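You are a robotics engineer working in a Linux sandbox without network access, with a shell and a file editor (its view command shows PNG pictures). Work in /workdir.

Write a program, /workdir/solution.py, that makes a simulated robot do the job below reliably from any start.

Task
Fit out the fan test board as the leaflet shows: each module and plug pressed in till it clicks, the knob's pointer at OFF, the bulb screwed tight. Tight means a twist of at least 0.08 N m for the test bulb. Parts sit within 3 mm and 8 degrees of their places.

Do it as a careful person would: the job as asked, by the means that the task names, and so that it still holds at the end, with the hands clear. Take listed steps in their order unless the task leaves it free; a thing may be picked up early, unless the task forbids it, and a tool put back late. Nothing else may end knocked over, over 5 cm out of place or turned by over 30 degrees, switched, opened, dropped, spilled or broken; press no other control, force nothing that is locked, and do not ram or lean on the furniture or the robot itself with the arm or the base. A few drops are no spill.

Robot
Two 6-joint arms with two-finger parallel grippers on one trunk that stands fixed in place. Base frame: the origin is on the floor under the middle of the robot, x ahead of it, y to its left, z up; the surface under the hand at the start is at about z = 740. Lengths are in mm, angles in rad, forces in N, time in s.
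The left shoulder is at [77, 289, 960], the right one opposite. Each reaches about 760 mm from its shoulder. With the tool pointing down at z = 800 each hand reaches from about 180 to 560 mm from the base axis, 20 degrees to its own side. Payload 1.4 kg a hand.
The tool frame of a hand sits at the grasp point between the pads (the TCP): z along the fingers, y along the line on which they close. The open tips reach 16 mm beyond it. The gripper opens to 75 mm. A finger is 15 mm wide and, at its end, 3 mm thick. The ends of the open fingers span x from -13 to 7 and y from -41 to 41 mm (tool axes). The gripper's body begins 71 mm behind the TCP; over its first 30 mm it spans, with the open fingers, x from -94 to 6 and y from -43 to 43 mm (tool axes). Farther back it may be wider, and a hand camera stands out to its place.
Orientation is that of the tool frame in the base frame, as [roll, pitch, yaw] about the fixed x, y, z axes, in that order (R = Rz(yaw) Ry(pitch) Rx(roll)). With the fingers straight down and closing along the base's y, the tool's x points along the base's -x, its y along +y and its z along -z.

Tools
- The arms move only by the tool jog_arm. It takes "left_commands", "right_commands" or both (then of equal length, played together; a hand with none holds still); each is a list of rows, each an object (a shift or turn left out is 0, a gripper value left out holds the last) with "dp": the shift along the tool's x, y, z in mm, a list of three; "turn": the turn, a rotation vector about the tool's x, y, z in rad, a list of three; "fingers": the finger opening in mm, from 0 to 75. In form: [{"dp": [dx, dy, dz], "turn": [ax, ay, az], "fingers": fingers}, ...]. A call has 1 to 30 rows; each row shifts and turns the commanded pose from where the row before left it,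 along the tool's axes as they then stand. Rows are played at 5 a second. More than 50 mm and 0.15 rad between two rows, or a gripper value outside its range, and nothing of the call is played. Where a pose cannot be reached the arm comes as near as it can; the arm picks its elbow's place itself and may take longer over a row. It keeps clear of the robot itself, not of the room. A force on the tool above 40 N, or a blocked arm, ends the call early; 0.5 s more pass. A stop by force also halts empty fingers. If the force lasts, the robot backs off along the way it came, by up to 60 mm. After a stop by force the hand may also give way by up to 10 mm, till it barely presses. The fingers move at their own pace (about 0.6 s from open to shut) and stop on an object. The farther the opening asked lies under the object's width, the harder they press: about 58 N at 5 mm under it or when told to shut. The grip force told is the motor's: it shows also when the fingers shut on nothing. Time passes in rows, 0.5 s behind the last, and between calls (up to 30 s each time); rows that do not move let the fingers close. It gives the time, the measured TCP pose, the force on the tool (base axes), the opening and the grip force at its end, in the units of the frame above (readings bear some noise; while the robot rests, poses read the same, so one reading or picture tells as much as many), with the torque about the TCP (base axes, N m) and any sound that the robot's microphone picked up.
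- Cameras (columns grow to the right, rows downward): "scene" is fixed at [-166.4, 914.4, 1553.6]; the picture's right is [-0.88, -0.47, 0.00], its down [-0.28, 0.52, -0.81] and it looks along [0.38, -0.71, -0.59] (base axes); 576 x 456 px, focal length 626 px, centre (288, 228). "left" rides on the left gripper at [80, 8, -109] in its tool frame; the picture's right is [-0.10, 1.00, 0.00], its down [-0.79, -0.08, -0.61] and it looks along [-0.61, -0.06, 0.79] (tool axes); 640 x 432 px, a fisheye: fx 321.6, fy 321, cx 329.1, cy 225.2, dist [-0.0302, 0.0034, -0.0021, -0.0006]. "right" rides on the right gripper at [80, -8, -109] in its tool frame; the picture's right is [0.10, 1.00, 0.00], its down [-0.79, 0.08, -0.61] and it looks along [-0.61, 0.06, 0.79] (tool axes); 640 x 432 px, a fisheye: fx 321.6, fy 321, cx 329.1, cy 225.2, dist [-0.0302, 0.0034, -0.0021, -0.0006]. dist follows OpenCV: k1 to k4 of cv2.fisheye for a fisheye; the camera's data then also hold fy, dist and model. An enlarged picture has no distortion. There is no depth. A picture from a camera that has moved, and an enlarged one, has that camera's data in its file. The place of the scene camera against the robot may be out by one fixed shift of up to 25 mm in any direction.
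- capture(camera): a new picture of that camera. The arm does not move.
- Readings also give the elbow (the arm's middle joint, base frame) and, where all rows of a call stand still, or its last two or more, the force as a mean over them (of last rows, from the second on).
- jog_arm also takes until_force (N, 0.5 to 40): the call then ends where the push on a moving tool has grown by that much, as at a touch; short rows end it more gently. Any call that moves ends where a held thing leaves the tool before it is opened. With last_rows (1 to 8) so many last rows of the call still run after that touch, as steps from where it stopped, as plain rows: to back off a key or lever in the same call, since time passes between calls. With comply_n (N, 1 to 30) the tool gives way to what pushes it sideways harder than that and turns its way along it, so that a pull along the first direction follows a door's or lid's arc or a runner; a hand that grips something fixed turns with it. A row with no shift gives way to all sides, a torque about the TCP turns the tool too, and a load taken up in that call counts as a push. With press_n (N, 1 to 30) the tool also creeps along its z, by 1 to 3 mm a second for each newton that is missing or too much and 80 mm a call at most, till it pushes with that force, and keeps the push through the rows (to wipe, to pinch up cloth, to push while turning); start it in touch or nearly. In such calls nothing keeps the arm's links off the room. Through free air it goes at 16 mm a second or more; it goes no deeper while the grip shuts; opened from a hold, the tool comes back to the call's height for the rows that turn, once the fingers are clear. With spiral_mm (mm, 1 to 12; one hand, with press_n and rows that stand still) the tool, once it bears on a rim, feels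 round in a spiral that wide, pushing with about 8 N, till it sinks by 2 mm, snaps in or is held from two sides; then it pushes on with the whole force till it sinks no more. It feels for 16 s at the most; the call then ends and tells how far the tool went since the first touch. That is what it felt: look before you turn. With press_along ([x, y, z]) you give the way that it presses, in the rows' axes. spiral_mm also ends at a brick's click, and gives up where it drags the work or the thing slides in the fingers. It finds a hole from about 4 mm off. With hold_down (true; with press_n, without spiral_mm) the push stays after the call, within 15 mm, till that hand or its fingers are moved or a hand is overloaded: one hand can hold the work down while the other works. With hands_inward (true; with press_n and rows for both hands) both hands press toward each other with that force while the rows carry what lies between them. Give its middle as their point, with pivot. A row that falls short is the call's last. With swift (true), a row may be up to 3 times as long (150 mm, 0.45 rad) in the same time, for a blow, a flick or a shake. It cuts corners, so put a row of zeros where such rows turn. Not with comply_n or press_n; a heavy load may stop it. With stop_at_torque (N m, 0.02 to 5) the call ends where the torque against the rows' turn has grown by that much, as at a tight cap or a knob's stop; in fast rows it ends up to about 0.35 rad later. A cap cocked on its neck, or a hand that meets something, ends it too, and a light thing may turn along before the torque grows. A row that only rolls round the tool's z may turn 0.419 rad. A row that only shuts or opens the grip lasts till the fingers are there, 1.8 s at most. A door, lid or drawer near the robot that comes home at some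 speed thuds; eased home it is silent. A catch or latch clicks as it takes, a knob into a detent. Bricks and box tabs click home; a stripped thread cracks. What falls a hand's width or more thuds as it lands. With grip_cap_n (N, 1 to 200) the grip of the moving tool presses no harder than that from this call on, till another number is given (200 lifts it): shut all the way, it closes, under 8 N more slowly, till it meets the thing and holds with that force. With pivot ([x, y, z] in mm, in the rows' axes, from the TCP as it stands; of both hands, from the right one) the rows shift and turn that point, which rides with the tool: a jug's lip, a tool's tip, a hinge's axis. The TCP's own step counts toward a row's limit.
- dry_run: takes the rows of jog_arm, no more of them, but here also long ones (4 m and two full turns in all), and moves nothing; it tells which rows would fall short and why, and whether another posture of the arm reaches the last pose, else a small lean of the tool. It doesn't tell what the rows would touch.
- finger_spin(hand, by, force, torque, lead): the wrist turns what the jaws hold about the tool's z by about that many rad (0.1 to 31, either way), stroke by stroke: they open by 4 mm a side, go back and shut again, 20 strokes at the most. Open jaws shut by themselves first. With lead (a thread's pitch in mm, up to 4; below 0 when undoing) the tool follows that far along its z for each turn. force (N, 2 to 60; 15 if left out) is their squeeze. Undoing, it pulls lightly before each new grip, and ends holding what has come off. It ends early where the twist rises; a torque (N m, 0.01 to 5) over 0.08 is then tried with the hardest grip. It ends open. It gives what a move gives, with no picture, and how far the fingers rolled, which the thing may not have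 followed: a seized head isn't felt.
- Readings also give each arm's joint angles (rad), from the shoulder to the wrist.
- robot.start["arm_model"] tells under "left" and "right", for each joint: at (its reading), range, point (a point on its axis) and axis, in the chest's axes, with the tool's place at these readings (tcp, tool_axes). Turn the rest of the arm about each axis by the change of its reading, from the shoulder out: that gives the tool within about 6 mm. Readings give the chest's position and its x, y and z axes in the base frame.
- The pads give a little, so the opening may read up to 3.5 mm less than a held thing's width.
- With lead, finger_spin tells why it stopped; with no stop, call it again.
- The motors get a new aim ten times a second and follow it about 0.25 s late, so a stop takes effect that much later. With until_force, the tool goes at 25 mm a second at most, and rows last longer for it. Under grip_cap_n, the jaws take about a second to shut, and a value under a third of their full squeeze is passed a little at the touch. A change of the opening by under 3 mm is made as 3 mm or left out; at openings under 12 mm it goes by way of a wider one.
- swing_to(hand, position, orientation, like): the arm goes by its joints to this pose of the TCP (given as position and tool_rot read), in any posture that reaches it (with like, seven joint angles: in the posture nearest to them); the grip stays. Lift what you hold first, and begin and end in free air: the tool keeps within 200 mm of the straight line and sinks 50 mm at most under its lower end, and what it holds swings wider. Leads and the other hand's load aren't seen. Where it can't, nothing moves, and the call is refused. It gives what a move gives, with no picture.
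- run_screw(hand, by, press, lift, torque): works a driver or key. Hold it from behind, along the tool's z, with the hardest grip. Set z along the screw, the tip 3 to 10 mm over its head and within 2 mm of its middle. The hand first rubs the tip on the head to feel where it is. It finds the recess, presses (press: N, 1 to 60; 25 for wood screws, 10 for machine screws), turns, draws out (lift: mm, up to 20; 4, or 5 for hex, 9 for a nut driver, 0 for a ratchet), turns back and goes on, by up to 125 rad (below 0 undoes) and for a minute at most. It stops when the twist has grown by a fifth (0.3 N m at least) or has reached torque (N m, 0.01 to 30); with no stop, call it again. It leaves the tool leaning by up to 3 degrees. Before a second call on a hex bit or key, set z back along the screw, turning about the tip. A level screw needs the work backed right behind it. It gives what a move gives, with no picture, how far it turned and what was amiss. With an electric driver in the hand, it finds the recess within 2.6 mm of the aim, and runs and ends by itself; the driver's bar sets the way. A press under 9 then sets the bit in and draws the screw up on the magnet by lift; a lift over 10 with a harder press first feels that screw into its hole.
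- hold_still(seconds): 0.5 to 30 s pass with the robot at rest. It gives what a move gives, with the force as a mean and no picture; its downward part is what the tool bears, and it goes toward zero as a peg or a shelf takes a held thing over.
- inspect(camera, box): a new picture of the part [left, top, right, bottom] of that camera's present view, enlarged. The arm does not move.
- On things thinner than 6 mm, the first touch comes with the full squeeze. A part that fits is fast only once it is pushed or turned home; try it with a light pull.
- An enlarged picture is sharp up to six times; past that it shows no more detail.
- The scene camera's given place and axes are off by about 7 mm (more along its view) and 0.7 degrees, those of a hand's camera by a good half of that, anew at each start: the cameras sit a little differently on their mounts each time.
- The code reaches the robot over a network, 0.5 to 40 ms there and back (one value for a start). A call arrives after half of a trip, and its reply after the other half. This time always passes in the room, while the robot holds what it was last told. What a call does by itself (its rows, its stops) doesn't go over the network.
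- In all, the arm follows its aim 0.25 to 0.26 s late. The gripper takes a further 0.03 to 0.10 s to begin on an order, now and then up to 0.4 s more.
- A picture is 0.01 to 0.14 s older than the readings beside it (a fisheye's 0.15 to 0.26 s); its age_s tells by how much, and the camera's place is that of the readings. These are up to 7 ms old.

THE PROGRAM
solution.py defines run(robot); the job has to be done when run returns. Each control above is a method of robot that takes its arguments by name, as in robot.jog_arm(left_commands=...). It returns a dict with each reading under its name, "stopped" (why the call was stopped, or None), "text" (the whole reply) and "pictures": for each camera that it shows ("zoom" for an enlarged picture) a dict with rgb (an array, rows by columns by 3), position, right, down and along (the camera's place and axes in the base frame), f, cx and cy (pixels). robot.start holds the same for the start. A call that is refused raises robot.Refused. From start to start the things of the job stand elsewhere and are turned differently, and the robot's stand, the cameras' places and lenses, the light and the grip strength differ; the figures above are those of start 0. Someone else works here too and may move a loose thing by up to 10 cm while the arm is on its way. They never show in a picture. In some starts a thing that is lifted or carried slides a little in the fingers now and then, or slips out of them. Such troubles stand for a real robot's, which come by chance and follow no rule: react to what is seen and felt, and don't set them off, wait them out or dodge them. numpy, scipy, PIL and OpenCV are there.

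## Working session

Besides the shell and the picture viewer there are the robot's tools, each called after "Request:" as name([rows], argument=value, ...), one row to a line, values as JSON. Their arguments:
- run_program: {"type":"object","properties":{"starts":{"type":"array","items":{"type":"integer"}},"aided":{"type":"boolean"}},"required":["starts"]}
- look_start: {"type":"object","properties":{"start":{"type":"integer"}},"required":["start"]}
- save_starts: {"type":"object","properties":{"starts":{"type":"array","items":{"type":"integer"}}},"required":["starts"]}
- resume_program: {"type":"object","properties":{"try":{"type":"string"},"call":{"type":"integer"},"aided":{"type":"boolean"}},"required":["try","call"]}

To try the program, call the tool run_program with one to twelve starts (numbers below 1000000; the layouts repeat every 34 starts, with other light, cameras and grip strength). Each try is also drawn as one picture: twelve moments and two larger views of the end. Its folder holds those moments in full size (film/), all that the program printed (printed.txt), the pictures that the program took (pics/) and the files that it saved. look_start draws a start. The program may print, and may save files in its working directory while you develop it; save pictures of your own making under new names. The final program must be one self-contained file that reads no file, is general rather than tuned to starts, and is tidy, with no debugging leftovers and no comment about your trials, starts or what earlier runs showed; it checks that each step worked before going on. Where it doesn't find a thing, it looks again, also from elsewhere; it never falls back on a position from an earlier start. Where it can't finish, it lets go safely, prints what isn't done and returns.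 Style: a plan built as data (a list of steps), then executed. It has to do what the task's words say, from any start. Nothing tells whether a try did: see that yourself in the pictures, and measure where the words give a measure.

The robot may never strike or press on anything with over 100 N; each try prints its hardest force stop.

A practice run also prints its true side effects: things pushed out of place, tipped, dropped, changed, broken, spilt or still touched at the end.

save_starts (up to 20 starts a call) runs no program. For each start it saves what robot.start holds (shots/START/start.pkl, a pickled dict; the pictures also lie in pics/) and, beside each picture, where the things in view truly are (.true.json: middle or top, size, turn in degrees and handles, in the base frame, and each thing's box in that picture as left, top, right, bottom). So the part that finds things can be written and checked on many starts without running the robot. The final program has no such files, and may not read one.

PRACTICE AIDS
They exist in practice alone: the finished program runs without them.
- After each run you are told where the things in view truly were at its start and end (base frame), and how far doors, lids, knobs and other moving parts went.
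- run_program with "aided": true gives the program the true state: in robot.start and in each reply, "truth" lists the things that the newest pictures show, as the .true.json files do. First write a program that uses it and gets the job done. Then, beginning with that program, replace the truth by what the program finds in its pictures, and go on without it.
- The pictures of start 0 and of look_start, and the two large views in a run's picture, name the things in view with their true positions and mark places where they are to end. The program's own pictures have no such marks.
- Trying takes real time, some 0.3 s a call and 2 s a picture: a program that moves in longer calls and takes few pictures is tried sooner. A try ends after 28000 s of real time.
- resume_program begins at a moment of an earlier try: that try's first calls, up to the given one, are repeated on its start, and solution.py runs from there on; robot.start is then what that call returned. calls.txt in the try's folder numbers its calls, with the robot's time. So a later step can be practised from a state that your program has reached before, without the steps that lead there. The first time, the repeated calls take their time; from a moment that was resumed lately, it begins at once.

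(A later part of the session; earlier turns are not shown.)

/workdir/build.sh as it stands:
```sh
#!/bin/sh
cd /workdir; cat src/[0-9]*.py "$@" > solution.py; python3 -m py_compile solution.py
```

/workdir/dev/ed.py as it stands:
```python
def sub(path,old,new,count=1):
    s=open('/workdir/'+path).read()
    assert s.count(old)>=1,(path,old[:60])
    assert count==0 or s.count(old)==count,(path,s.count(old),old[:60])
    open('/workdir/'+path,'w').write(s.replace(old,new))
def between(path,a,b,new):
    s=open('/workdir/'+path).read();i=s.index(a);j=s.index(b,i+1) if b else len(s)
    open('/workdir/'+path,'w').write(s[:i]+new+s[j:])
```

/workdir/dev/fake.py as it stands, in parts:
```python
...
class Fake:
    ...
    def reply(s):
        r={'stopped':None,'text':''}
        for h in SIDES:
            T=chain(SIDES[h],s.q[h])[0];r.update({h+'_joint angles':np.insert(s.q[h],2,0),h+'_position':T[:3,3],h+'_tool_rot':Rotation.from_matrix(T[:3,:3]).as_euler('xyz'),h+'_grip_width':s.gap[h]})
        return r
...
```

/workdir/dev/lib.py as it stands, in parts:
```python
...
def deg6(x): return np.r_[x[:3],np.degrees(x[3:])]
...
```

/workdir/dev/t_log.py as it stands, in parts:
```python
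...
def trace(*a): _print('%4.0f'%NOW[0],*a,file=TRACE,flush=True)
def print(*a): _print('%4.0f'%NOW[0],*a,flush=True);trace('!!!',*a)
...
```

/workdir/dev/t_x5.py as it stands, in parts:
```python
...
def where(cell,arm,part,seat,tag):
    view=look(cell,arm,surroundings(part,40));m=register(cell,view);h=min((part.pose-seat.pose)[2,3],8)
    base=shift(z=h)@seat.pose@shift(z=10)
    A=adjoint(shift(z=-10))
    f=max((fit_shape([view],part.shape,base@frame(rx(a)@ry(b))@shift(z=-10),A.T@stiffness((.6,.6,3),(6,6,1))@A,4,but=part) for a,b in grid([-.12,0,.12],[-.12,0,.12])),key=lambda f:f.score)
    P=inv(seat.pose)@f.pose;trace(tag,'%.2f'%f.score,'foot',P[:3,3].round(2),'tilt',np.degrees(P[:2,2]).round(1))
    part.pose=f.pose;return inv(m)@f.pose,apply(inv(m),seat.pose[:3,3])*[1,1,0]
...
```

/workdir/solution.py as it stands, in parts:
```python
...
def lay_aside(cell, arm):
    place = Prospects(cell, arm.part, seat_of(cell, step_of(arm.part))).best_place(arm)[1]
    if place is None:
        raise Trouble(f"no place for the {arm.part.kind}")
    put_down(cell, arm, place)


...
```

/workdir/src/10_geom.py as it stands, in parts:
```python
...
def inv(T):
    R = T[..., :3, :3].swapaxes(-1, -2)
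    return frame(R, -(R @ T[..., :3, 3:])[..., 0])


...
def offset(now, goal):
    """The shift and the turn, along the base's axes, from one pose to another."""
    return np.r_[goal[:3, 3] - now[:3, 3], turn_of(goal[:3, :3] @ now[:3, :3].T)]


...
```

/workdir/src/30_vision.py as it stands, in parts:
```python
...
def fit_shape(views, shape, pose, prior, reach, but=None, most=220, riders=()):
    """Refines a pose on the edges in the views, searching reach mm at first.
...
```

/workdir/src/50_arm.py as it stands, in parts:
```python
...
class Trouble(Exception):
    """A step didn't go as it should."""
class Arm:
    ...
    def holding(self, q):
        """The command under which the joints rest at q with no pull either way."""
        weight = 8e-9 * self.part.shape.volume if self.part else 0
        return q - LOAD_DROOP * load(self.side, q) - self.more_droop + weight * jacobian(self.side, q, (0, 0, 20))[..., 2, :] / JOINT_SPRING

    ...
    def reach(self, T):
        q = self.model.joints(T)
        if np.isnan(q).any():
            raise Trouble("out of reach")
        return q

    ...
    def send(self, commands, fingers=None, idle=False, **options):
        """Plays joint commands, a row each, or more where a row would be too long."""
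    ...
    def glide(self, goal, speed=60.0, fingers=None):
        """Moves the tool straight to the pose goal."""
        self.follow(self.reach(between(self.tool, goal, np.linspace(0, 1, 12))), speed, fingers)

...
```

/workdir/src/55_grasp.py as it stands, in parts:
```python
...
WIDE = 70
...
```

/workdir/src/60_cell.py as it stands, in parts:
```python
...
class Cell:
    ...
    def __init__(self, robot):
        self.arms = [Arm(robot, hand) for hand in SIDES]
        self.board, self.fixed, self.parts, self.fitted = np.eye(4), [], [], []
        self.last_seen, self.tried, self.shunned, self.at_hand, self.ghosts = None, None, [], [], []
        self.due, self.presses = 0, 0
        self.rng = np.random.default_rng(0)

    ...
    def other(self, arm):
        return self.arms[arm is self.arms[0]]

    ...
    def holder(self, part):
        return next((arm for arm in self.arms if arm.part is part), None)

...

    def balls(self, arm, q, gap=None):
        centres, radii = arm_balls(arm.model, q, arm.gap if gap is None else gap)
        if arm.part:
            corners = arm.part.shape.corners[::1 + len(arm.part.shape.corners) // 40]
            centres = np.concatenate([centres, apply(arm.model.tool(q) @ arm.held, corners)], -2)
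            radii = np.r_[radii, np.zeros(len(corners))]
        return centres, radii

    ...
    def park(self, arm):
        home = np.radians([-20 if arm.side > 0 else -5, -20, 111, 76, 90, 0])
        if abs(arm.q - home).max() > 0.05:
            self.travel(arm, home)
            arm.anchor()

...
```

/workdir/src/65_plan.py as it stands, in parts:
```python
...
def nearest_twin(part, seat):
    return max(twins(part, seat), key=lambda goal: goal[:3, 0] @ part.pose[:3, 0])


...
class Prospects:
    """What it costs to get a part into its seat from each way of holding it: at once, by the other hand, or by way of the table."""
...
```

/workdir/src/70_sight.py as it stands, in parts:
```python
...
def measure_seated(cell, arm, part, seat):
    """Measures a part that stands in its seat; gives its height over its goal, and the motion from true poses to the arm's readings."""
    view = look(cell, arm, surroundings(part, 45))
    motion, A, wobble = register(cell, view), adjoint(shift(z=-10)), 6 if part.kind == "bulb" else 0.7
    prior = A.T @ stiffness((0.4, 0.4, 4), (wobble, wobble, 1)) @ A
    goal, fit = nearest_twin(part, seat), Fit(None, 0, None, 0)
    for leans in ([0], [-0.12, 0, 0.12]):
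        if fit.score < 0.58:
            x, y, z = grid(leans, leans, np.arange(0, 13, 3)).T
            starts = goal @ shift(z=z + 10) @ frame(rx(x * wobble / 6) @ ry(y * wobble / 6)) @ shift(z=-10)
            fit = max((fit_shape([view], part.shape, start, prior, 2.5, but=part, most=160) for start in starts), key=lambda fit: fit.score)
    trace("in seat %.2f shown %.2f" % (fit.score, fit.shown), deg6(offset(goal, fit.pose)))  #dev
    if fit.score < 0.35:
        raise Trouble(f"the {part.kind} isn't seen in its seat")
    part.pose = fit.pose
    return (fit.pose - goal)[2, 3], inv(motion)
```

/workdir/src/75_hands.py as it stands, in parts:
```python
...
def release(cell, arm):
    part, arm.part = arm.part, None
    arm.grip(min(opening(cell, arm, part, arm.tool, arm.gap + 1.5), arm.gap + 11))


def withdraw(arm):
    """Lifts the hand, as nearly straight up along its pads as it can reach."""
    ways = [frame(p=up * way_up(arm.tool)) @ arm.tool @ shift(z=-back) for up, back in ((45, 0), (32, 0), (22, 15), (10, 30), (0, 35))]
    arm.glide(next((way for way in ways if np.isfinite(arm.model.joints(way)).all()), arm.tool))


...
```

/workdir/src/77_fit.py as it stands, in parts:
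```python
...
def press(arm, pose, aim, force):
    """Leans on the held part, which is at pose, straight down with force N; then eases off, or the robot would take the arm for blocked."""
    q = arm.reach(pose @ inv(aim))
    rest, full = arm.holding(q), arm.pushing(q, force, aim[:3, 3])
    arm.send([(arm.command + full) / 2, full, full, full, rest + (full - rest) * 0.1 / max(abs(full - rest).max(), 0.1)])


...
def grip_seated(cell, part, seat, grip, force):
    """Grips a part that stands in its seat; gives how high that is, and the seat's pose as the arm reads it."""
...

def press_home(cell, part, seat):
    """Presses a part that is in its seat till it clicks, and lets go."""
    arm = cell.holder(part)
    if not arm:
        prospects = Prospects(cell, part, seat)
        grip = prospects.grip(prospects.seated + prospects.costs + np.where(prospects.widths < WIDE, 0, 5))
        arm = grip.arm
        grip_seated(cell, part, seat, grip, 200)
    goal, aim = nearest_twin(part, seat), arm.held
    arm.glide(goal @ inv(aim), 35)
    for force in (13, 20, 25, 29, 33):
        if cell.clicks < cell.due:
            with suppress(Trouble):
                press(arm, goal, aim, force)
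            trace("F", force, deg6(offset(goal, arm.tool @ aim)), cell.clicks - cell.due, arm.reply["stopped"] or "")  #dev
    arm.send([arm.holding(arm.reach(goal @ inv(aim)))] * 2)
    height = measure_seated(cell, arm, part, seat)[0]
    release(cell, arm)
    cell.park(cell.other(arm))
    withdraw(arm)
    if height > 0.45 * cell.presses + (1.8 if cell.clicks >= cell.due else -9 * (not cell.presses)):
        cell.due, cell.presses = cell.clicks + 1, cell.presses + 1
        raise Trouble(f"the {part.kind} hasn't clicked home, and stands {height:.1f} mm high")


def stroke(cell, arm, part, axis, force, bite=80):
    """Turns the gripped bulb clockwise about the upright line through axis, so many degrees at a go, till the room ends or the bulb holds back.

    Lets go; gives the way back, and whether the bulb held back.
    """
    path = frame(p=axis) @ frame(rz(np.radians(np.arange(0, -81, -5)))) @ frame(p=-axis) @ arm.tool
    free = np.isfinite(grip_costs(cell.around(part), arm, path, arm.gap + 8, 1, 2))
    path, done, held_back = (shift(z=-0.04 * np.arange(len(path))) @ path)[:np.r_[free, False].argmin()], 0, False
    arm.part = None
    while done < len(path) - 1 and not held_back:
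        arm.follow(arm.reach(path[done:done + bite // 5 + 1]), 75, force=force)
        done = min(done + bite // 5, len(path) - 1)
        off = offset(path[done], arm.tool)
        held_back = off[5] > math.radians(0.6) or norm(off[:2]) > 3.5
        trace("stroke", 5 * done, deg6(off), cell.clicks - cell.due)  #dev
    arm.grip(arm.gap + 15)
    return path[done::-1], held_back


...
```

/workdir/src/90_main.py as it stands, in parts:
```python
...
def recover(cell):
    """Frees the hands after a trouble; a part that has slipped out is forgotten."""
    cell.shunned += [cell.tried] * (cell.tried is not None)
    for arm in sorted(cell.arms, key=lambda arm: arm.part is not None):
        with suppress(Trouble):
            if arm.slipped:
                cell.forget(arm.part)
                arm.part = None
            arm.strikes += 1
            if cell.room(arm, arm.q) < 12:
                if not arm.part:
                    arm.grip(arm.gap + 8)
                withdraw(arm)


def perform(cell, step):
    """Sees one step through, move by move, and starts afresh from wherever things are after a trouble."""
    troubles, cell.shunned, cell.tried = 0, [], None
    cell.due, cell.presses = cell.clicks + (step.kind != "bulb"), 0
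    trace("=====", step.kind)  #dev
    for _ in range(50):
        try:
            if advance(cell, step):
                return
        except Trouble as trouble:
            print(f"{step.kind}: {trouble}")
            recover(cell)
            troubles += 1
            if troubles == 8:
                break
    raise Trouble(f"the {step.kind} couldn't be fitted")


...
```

```bash
cd /workdir && ./snap.sh before_press2 && cat > /tmp/e1.py <<'EOF'
from dev.ed import *
between('src/77_fit.py','def press_home(cell, part, seat):','def stroke(', '''def press_home(cell, part, seat):
    """Presses a part that is in its seat till it clicks, and lets go. Where the click or the depth is amiss, the camera has to decide."""
    for attempt in range(3):
        arm = cell.holder(part)
        if not arm:
            prospects = Prospects(cell, part, seat)
            grip = prospects.grip(prospects.seated + prospects.costs + np.where(prospects.widths < WIDE, 0, 5))
            arm = grip.arm
            grip_seated(cell, part, seat, grip, 200)
        goal, aim = nearest_twin(part, seat), arm.held
        arm.glide(goal @ inv(aim), 35)
        for force in (13, 20, 25, 29, 33):
            if cell.clicks < cell.due:
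                with suppress(Trouble):
                    press(arm, goal, aim, force)
                trace("F", force, deg6(offset(goal, arm.tool @ aim)), cell.clicks - cell.due, arm.reply["stopped"] or "")  #dev
        arm.send([arm.holding(arm.reach(goal @ inv(aim)))] * 2)
        clicked, height = cell.clicks >= cell.due, (part.pose - goal)[2, 3]
        home = clicked and height < 3.2
        if not home:
            with suppress(Trouble):
                height = measure_seated(cell, arm, part, seat)[0]
            home = height < (2 if clicked else 0.8 * attempt if attempt else -np.inf)
        release(cell, arm)
        cell.park(cell.other(arm))
        withdraw(arm)
        if home:
            cell.due = cell.clicks
            return
        trace("!!! not home", clicked, height)  #dev
        cell.due = max(cell.due, cell.clicks + 1)
    raise Trouble(f"the {part.kind} hasn't clicked home, and stands {height:.1f} mm high")


''')
sub('src/60_cell.py','        self.due, self.presses = 0, 0\n','        self.due = 0\n')
sub('src/90_main.py','cell.due, cell.presses = cell.clicks + (step.kind != "bulb"), 0','cell.due = cell.clicks + (step.kind != "bulb")')
sub('src/70_sight.py','''            fit = max((fit_shape([view], part.shape, start, prior, 2.5, but=part, most=160) for start in starts), key=lambda fit: fit.score)
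''','''            fit = max((fit_shape([view], part.shape, start, prior, 2.5, but=part, most=160) for start in starts),
                      key=lambda fit: fit.score - 0.012 * abs(fit.pose - part.pose)[2, 3])
''')
sub('src/75_hands.py','''    release(cell, arm)
    part.pose = pose
    withdraw(arm)
''','''    release(cell, arm)
    part.pose = pose
    cell.shun()
    withdraw(arm)
''')
sub('src/60_cell.py','''    def balls(self, arm, q, gap=None):''','''    def shun(self):
        """Takes note that the last grip didn't lead anywhere."""
        self.shunned += [self.tried] * (self.tried is not None)

    def balls(self, arm, q, gap=None):''')
sub('src/90_main.py','''    cell.shunned += [cell.tried] * (cell.tried is not None)
''','''    cell.shun()
''')
EOF
python3 /tmp/e1.py 2>&1 || (cd /workdir && PYTHONPATH=$PYTHONPATH:/workdir python3 /tmp/e1.py); cat dev/ed.py; grep -n "def press_home" -A3 src/77_fit.py; grep -n "def stroke" src/77_fit.py; cat dev/g1.py; cat dev/t_x8.py
```

```text
def sub(path,old,new,count=1):
    s=open('/workdir/'+path).read()
    assert s.count(old)>=1,(path,old[:60])
    assert count==0 or s.count(old)==count,(path,s.count(old),old[:60])
    open('/workdir/'+path,'w').write(s.replace(old,new))
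def between(path,a,b,new):
    s=open('/workdir/'+path).read();i=s.index(a);j=s.index(b,i+1) if b else len(s)
    open('/workdir/'+path,'w').write(s[:i]+new+s[j:])
86:def press_home(cell, part, seat):
87-    """Presses a part that is in its seat till it clicks, and lets go. Where the click or the depth is amiss, the camera has to decide."""
88-    for attempt in range(3):
89-        arm = cell.holder(part)
120:def stroke(cell, arm, part, axis, force, bite=80):
from dev.fake import *
def cell_for(k):
    b,R,F,E,A=pickle.load(open(f'/workdir/tmp/found{k}.pkl','rb'));c=Cell(Fake(k));c.board=b
    for a in c.arms:a.model=Calibration(a.side,E[a.hand])
    c.fixed=furniture(b)+[Thing(n,p,RACKS[n][1]) for n,p in R];c.parts=[Thing(n,p) for n,p in F];return c
def desc(T):
    z=T[:3,2];return '%d@%d%s'%(np.degrees(np.arccos(min(1,-z[2]))),np.degrees(heading(z)) if z[2]>-.999 else np.degrees(heading(-T[:3,0])),'h' if T[2,0]>.05 else '')
def hold(arm,part,g): arm.part,arm.held,arm.gap=part,inv(g.tool),g.width-1.5
if __name__=='__main__':
  for k in [int(a) for a in sys.argv[1:]]:
    c=cell_for(k);done=[];t=time.time();out=[]
    for s in PLAN:
        t1=time.time();seat=Seat(c.board@shift(s.x,s.y,s.z),s.depth);o=s.kind[:9]+':';easy=True
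        part=min((p for p in c.parts if p.kind==s.kind and p not in done),key=lambda p:norm(p.middle-[380,-100,750]))
        for hop in range(6):
            P=Prospects(c,part,seat);arm=c.holder(part)
            if not arm:
                g=P.best_grip([]);arm=g.arm;fetch=g.back is not UP
                o+=' %s%s%.1f[%s w%d]'%('fetch' if fetch else '',arm.hand[0].upper(),FETCH-g.cost if fetch else g.cost,desc(part.pose@g.tool),g.width if g.width<99 else 0)
                if fetch and g.cost>FETCH: o+=' FAIL';easy=False;break
                easy&=not fetch and g.width<WIDE;hold(arm,part,g)
            goals,costs=seatings(c,arm,seat);cs=costs.min()
            ch,g,M=P.best_meeting(arm) if cs>REGRIP+1 else (np.inf,0,0);cp,place=P.best_place(arm) if cs>REGRIP+1 and (ch>HAND_OVER+2.5 or part.pose[2,2]>.9) else (np.inf,0)
            if np.isinf(min(cs,ch,cp)): o+=' STUCK';easy=False;break
            if cs<=min(ch,cp): o+=' seat%.1f[%s]'%(cs,desc(goals[costs.argmin()]@inv(arm.held)));easy&=cs<3;break
            easy=False
            if ch<cp: o+=' hand%.1f[%s+%s]'%(ch,desc(M@inv(arm.held)),desc(M@g.tool));arm.part=None;hold(g.arm,part,g);part.pose=M
            else: o+=' put%.1f'%cp;arm.part=None;part.pose=place
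        for a in c.arms:a.part=None
        part.pose=seat.pose;done.append(part)
        if not easy: out.append(o+' %.0fs'%(time.time()-t1))
    print(k,c.board[:2,3].round(),'%.0fs\n  '%(time.time()-t),'\n   '.join(out))
USE_CACHE=True
PLAN_=PLAN;_perform=perform
def perform(cell,step):
    if PLAN.index(step) in {'8':(1,5,12,14,15),'7':(1,14)}[START]: _perform(cell,step)
```

```bash
cd /workdir && grep -c "def shun" src/60_cell.py; grep -n "presses\|cell.shun()" src/*.py; cat > dev/t_go.py <<'EOF'
_perform=perform
def perform(cell,step):
    try: _perform(cell,step)
    except Exception as e:
        import traceback
        print('FAILED',step.kind,repr(e) if isinstance(e,Trouble) else traceback.format_exc())
        for arm in cell.arms:
            if arm.part:
                try: lay_aside(cell,arm)
                except Trouble: raise e
EOF
./build.sh dev/t_log.py dev/t_go.py && python3 -m pyflakes solution.py 2>&1 | head; cat dev/fake.py | head -40; cat src/47_find.py
```

```text
1
src/50_arm.py:78:        """The command under which the tool, held at q, presses down with force N through a point of its frame."""
src/75_hands.py:117:    cell.shun()
src/90_main.py:98:    cell.shun()
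python3.13: No module named pyflakes
from dev.lib import *
class Fake:
    """kinematic stand-in: joints go exactly where told"""
    def __init__(s,k):
        s.start=pickle.load(open(f'shots/{k}/start.pkl','rb'));s.q={h:np.delete(np.array(s.start[h+'_joint angles']),2) for h in SIDES};s.gap={h:75 for h in SIDES};s.t=0
    def reply(s):
        r={'stopped':None,'text':''}
        for h in SIDES:
            T=chain(SIDES[h],s.q[h])[0];r.update({h+'_joint angles':np.insert(s.q[h],2,0),h+'_position':T[:3,3],h+'_tool_rot':Rotation.from_matrix(T[:3,:3]).as_euler('xyz'),h+'_grip_width':s.gap[h]})
        return r
    def jog_arm(s,**k):
        for h in SIDES:
            for row in k.get(h+'_commands',[]):
                assert norm(np.array(row['dp']))<50 and norm(np.array(row['turn']))<.15
                s.q[h]=angles(SIDES[h],chain(SIDES[h],s.q[h])[0]@twist(np.r_[row['dp'],row['turn']]));s.gap[h]=row.get('fingers',s.gap[h]);s.t+=.2
        s.t+=.55;return s.reply()
    def inspect(s,**k): return {'pictures':{'zoom':s.start['pictures']['scene']}}
# ---------------------------------------------------------------- finding parts in pictures

def level_prior(shape, pose, mm, degrees):
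    """Information on a shape's pose whose middle is known to so many mm and degrees along the base's axes."""
    A = adjoint(frame(pose[:3, :3]) @ frame(p=-shape.centre))
    return A.T @ stiffness(mm, degrees) @ A


def lying_prior(kind, pose, mm, degrees):
    """The same for a part, which may also have rolled if it is round."""
    return np.linalg.inv(np.linalg.inv(level_prior(SHAPES[kind], pose, mm, degrees)) + np.diag([0] * 5 + [0.03 * (kind in ROUND)]))


def ridges(view, k):
    """How much of an edge lies near each pixel of a level, for eight directions, with a border of 64 pixels."""
    if k not in view.maps:
        gx, gy = (cv2.Sobel(view.level(k), cv2.CV_32F, *axes, scale=1 / 8) for axes in ((1, 0), (0, 1)))
        a, b = (gx * gx - gy * gy).sum(2), 2 * (gx * gy).sum(2)
        power = np.hypot(a, b) + 1e-6
        sharp = power / (power + (0.022 * (view.level(k)[..., 0] + 14)) ** 2) * np.sqrt(power / cv2.dilate(power, np.ones((5, 5))))
        maps = []
        for angle in np.arange(8) * np.pi / 4:
            ridge = cv2.dilate(sharp * np.maximum((a * math.cos(angle) + b * math.sin(angle)) / power, 0) ** 2, np.ones((3, 3)))
            maps.append(np.pad(cv2.GaussianBlur(ridge, (0, 0), 0.8) - 0.5 * cv2.blur(ridge, (19, 19)), 64))
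        view.maps[k] = np.float32(maps)
    return view.maps[k]


def tints(view):
    """Hue and brightness against the table near by, at half the size."""
    if "tints" not in view.maps:
        rgb = cv2.pyrDown(view.rgb.astype(np.float32)) / view.white + 1
        bright = rgb.mean(2, keepdims=True)
        wood = np.exp(-np.square((rgb / bright - TABLE_HUE) / 0.05).sum(2, keepdims=True)) + 1e-4
        coarse = cv2.GaussianBlur(cv2.resize(np.dstack([bright * wood, wood]), (40, 40), interpolation=cv2.INTER_AREA), (0, 0), 5)
        light = cv2.resize(coarse[..., 0] / coarse[..., 1], rgb.shape[1::-1])
        view.maps["tints"] = np.float32(np.dstack([rgb / bright, np.log(bright[..., 0] / light)]))
    return view.maps["tints"]


@cache
def core(shape):
    """Points well inside a shape."""
    points = grid(*np.linspace(shape.low, shape.high, 11).T)
    points = points[shape.distance(points) < -3.5]
    return points[np.linspace(0, len(points) - 1, 40).astype(int)]


def colour_match(view, kind, pose):
    """From 0 to 1, how well the picture has the kind's colour where the part would be."""
    uv = np.clip(view.pixels(apply(pose, core(SHAPES[kind]))), 0, view.size - 1).astype(int) // 2
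    seen, colour = tints(view)[uv[:, 1], uv[:, 0]], np.array(LOOKS[kind][0])
    hue = colour[:3] - 1
    share = np.clip((seen[:, :3] - 1) @ hue / (hue @ hue), 0.65, 1.4)
    astray = norm(seen[:, :3] - 1 - share[:, None] * hue) / (0.055 + 0.13 * norm(hue))
    lighter = seen[:, 3] - math.log(colour[3])
    dark = np.where(lighter > 0, lighter / (0.22 if colour[3] > 0.85 else 0.4), lighter / (0.3 if colour[3] > 0.85 else 0.9))
    return np.sort(np.exp(-0.5 * (astray ** 2 + dark ** 2)))[16:].mean()


@cache
def outline(shape, direction):
    """A few edge samples that show from a direction."""
    index = shape.seen_from(shape.centre + 350 * unit(np.array(direction, float)))[0]
    total = np.cumsum(shape.weights[index])
    return index[np.searchsorted(total, (np.arange(64) + 0.5) / 64 * total[-1])]


def slide(view, shape, poses, reach):
    """Shifts each pose, level and by up to reach mm, to where its edges lie best; gives the scores and the poses."""
    middles = apply(poses, shape.centre)
    scale = view.f / norm(middles[0] - view.eye)
    k = int(np.clip(round(math.log2(scale / 0.85)), 0, 3))
    index = np.array([outline(shape, tuple(d)) for d in np.rint(4 * unit(apply(inv(poses), view.eye) - shape.centre)).tolist()])
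    uv, ahead = (view.pixels(apply(poses, shape.points[index] + s * shape.tangents[index])) / 2 ** k for s in (0, 1))
    maps = ridges(view, k)
    height, width = maps.shape[1:]
    span = min(int(reach * scale / 2 ** k), 30)
    offsets = grid(*[np.arange(-span, span + 1, 2)] * 2).astype(int)
    cells = np.clip(np.rint(uv) + 64, 31, [width - 32, height - 32]).astype(int)
    slants = (np.rint(heading(ahead - uv) / (np.pi / 8)).astype(int) + 4) % 8
    scores = maps.take(((slants * height + cells[..., 1]) * width + cells[..., 0])[..., None] + offsets @ [1, width]).mean(1)
    moved = view.ground(view.pixels(middles) + offsets[scores.argmax(1)] * 2 ** k, middles[:, 2:])
    return scores.max(1), frame(p=moved - middles) @ poses


def guesses(view, kind, lies, uv, floor):
    """For each way in which a part may lie, how well it explains what shows round a pixel, the kind and the pose."""
    found, shape = [], SHAPES[kind]
    for rest in lies:
        upright = abs(rest[2, 2]) > 0.99
        count = 1 if upright and not LOOKS[kind][1] else 26 // (LOOKS[kind][1] if upright else 1)
        place = view.ground(uv, floor + apply(rest, shape.centre)[2]) * [1, 1, 0] + floor * UP
        scores, poses = slide(view, shape, frame(rz(np.arange(count) * np.pi / 13), place) @ rest, 0.8 * shape.radius + 3)
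        pose = poses[scores.argmax()]
        found.append((scores.max() * (0.25 + colour_match(view, kind, pose)), kind, pose))
    return found


def credit(view, kind, fit):
    """From 0 to 1, how far a fit is to be believed."""
    return fit.score * (0.35 + 0.65 * colour_match(view, kind, fit.pose)) * min(1, fit.shown + 0.35) * (SHAPES[kind].radius / 30) ** 0.15


def recognise(view, kinds, uv, floor=TABLE, usual=True):
    """The credit, kind and fit of the part that shows round a pixel, lying in a usual way or in any."""
    ranked, best = [], (0, None, None)
    for kind in kinds:
        found = guesses(view, kind, rests(kind)[:1 + (kind in ("bulb", "capacitor", "fuse carrier")) if usual else None], uv, floor)
        if not usual and max(guess[0] for guess in found) > 0.24:
            found = guesses(view, kind, rests(kind, True), uv, floor)
        ranked += found
    ranked.sort(key=lambda guess: -guess[0])
    for rank, kind, pose in ranked[:4 if usual else 9]:
        if rank > max(0.2 if usual else 0.27, 0.62 * ranked[0][0]):
            prior = lying_prior(kind, pose, (5, 5, 1.5 if usual else 8), (4, 4, 12) if usual else 12)
            fit = fit_shape([view], SHAPES[kind], pose, prior, 4.5, most=120)
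            best = max(best, (credit(view, kind, fit), kind, fit), key=lambda entry: entry[0])
    return best


def best_turn(views, kind, pose, prior, but=None):
    """The best fit among the turns of a part about its own axis that look nearly alike."""
    count = {"knob": 12, "capacitor": 6, "bulb": 1}.get(kind, 2 if LOOKS[kind][1] == 1 else 1)
    turns = frame(rz(np.arange(count) * 2 * np.pi / max(LOOKS[kind][1], 1) / count))
    return max((fit_shape(views, SHAPES[kind], pose @ T, adjoint(T).T @ prior @ adjoint(T), 2.5, but=but) for T in turns),
               key=lambda fit: fit.score)


def best_lie(view, kind, pose, reach, but=None):
    """The fit of a part that lies about at pose: flat on the table, unless it clearly doesn't."""
    shape, options = SHAPES[kind], [(pose, (4, 4, 3), (4, 4, 10), 0)]
    for rest in rests(kind):
        up = max(likenesses(kind) @ rest[2, :3] @ pose[:3, :3].T, key=lambda up: up[2])
        if up[2] > 0.82:
            R = turn(unit(np.cross(up, UP)) * math.acos(min(up[2], 1))) @ pose[:3, :3]
            place = view.ground(view.pixels(apply(pose, shape.centre)), TABLE + apply(rest, shape.centre)[2])
            options.append((stood(shape, R, [*place[:2], TABLE]), (5, 5, 1.2), (0.6, 0.6, 10), 0.15))
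    fits = [fit_shape([view], shape, start, lying_prior(kind, start, mm, degrees), reach, but=but) for start, mm, degrees, _ in options]
    fit, (_, mm, degrees, _) = max(zip(fits, options), key=lambda pair: pair[0].score + pair[1][3])
    return best_turn([view], kind, fit.pose, lying_prior(kind, fit.pose, mm, degrees), but)


def second_look(views, first, kind, fit):
    """The credit and the pose of a part, fitted in the view first, in the views that show it best from another side."""
    shape, again = SHAPES[kind], []
    middle = apply(fit.pose, shape.centre)
    ray = unit(middle - first.eye)
    worth = np.array([view.edges(shape, fit.pose, 40)[1] * min(norm(np.cross(ray, unit(middle - view.eye))), 0.25) for view in views])
    prior = np.linalg.inv(np.linalg.inv(fit.information + stiffness(8, 8)) + np.linalg.inv(level_prior(shape, fit.pose, 1.5, 1.5)))
    for k in np.argsort(-worth)[:min(2, (worth > 0.12).sum())]:
        fits = [fit_shape([views[k]], shape, frame(p=depth * ray) @ fit.pose, prior, 4, most=120) for depth in (-7, 0, 7)]
        again += [(credit(views[k], kind, other), other.pose) for other in fits]
    return max(again, key=lambda entry: entry[0], default=(credit(first, kind, fit) - 0.1, fit.pose))


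def paint(mask, view, shape, pose):
    corners = apply(pose, shape.corners)
    if len(corners) <= 8:
        corners = np.linspace(corners[:, None], corners, 12).reshape(-1, 3)
    corners = corners[apply(inv(view.camera), corners)[:, 2] > 15]
    if len(corners) > 2:
        cv2.fillConvexPoly(mask, cv2.convexHull(np.int32(view.pixels(corners) / 2)), 1)


def spots(view, explained):
    """Pixels round which there are edges that none of the explained things account for."""
    mask = np.zeros(view.level(1).shape[:2], np.uint8)
    for thing in explained:
        paint(mask, view, thing.shape, thing.pose)
    edges = np.maximum(ridges(view, 1).max(0)[64:-64, 64:-64] - 0.3, 0) * (1 - cv2.dilate(mask, np.ones((7, 7))))
    size = view.f / (view.eye[2] - TABLE) / 2
    density = cv2.GaussianBlur(edges, (0, 0), 11 * size)
    peaks = (density == cv2.dilate(density, np.ones((int(16 * size) | 1,) * 2))) & (density > 0.025)
    return np.argwhere(peaks)[:, ::-1] * 2.0


def seeds(views, board, explained):
    """Views with pixels round which a part may show; those that are seen most squarely come first."""
    found = []
    for view in views:
        for uv in spots(view, [t for t, _ in view.hand] + explained):
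            place = view.ground(uv, TABLE + 15)
            if on_table(board, place, 10):
                found.append((unit(view.eye - place)[2] * min(1, np.minimum(uv, view.size - uv).min() / 70), view, uv))
    return [seed[1:] for seed in sorted(found, key=lambda seed: -seed[0])]


def find_parts(views, wanted, board, known, usual, least, ghosts=()):
    """Looks in the views for the wanted kinds, among all that the known things don't account for. Ghosts are places that have misled before."""
    def judge(view, uv):
        floors = [TABLE] + [PLATE + 8] * int(not usual and BOARD_BOX.distance(apply(inv(board), view.ground(uv[None], PLATE)))[0] < 25)
        merit, kind, fit = max((recognise(view, sorted(set(wanted)), uv, floor, usual) for floor in floors), key=lambda entry: entry[0])
        if merit < 0.42:
            return 0, None
        support, pose = (merit, fit.pose) if usual and merit > 0.62 else second_look(views, view, kind, fit)
        fit = best_lie(view, kind, pose, 3)
        part = Thing(kind, fit.pose)
        free = clearance(apply(part.pose, core(part.shape)), 0, [t for t in known + found if t.kind not in (*RACKS, "beam")]) > -3
        borne = on_table(board, part.middle, -3) and clearance(apply(part.pose, part.shape.corners), 0, known + found) < 9
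        merit = (credit(view, kind, fit) + support) / 2 - 0.06 * sum(norm(part.middle - ghost) < 20 for ghost in ghosts)
        trace("  seen", kind, "%.2f %.2f" % (merit, support), part.middle.round(), fit.pose[2, 2].round(2), free, borne) if 0.45 < merit < 0.62 or merit > 0.45 and not (free and borne) else 0  #dev
        return merit * free * borne, part

    found, wanted, results = [], list(wanted), {}
    solid = [t for t in known if t.kind not in ("table", "wall", "beam")]
    for view in views:
        view.covers = [(t, -1.0) for t in solid]
    places = seeds(views, board, [t for t in solid if t.kind not in RACKS and (usual or t.kind != "board")])
    for enough in np.arange(0.62, least - 0.001, -0.04):
        for n, (view, uv) in enumerate(places):
            if wanted and unhidden(view.ground(uv[None], TABLE), view.eye, [(t, 3) for t in found])[0]:
                if n not in results or results[n][0] > enough or results[n][1] and results[n][1].kind not in wanted:
                    results[n] = judge(view, uv)
                if results[n][0] > enough:
                    found.append(results[n][1])
                    wanted.remove(found[-1].kind)
                    for other in views:
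                        other.covers.append((found[-1], 0.5))
    return found


def find_racks(views, board):
    """The two racks to the right of the board."""
    racks = []
    for kind, (place, shape) in RACKS.items():
        guess = board @ shift(*place, TABLE - PLATE)
        fits = []
        for view in sorted(views, key=lambda view: -view.edges(shape, guess, 40)[1] - unit(view.eye - guess[:3, 3])[2])[:3]:
            scores, poses = slide(view, shape, guess @ frame(rz(np.radians(np.arange(-9, 10, 1.5)))), 30)
            pose = poses[scores.argmax()]
            fits.append(fit_shape([view], shape, pose, stiffness((5, 5, 0.7), (0.5, 0.5, 3)), 4))
        fit = max(fits, key=lambda fit: fit.score * fit.shown)
        racks.append(Thing(kind, fit.pose, shape) if fit.score > 0.45 else Thing(kind, guess, shape, 15))
    return racks
```

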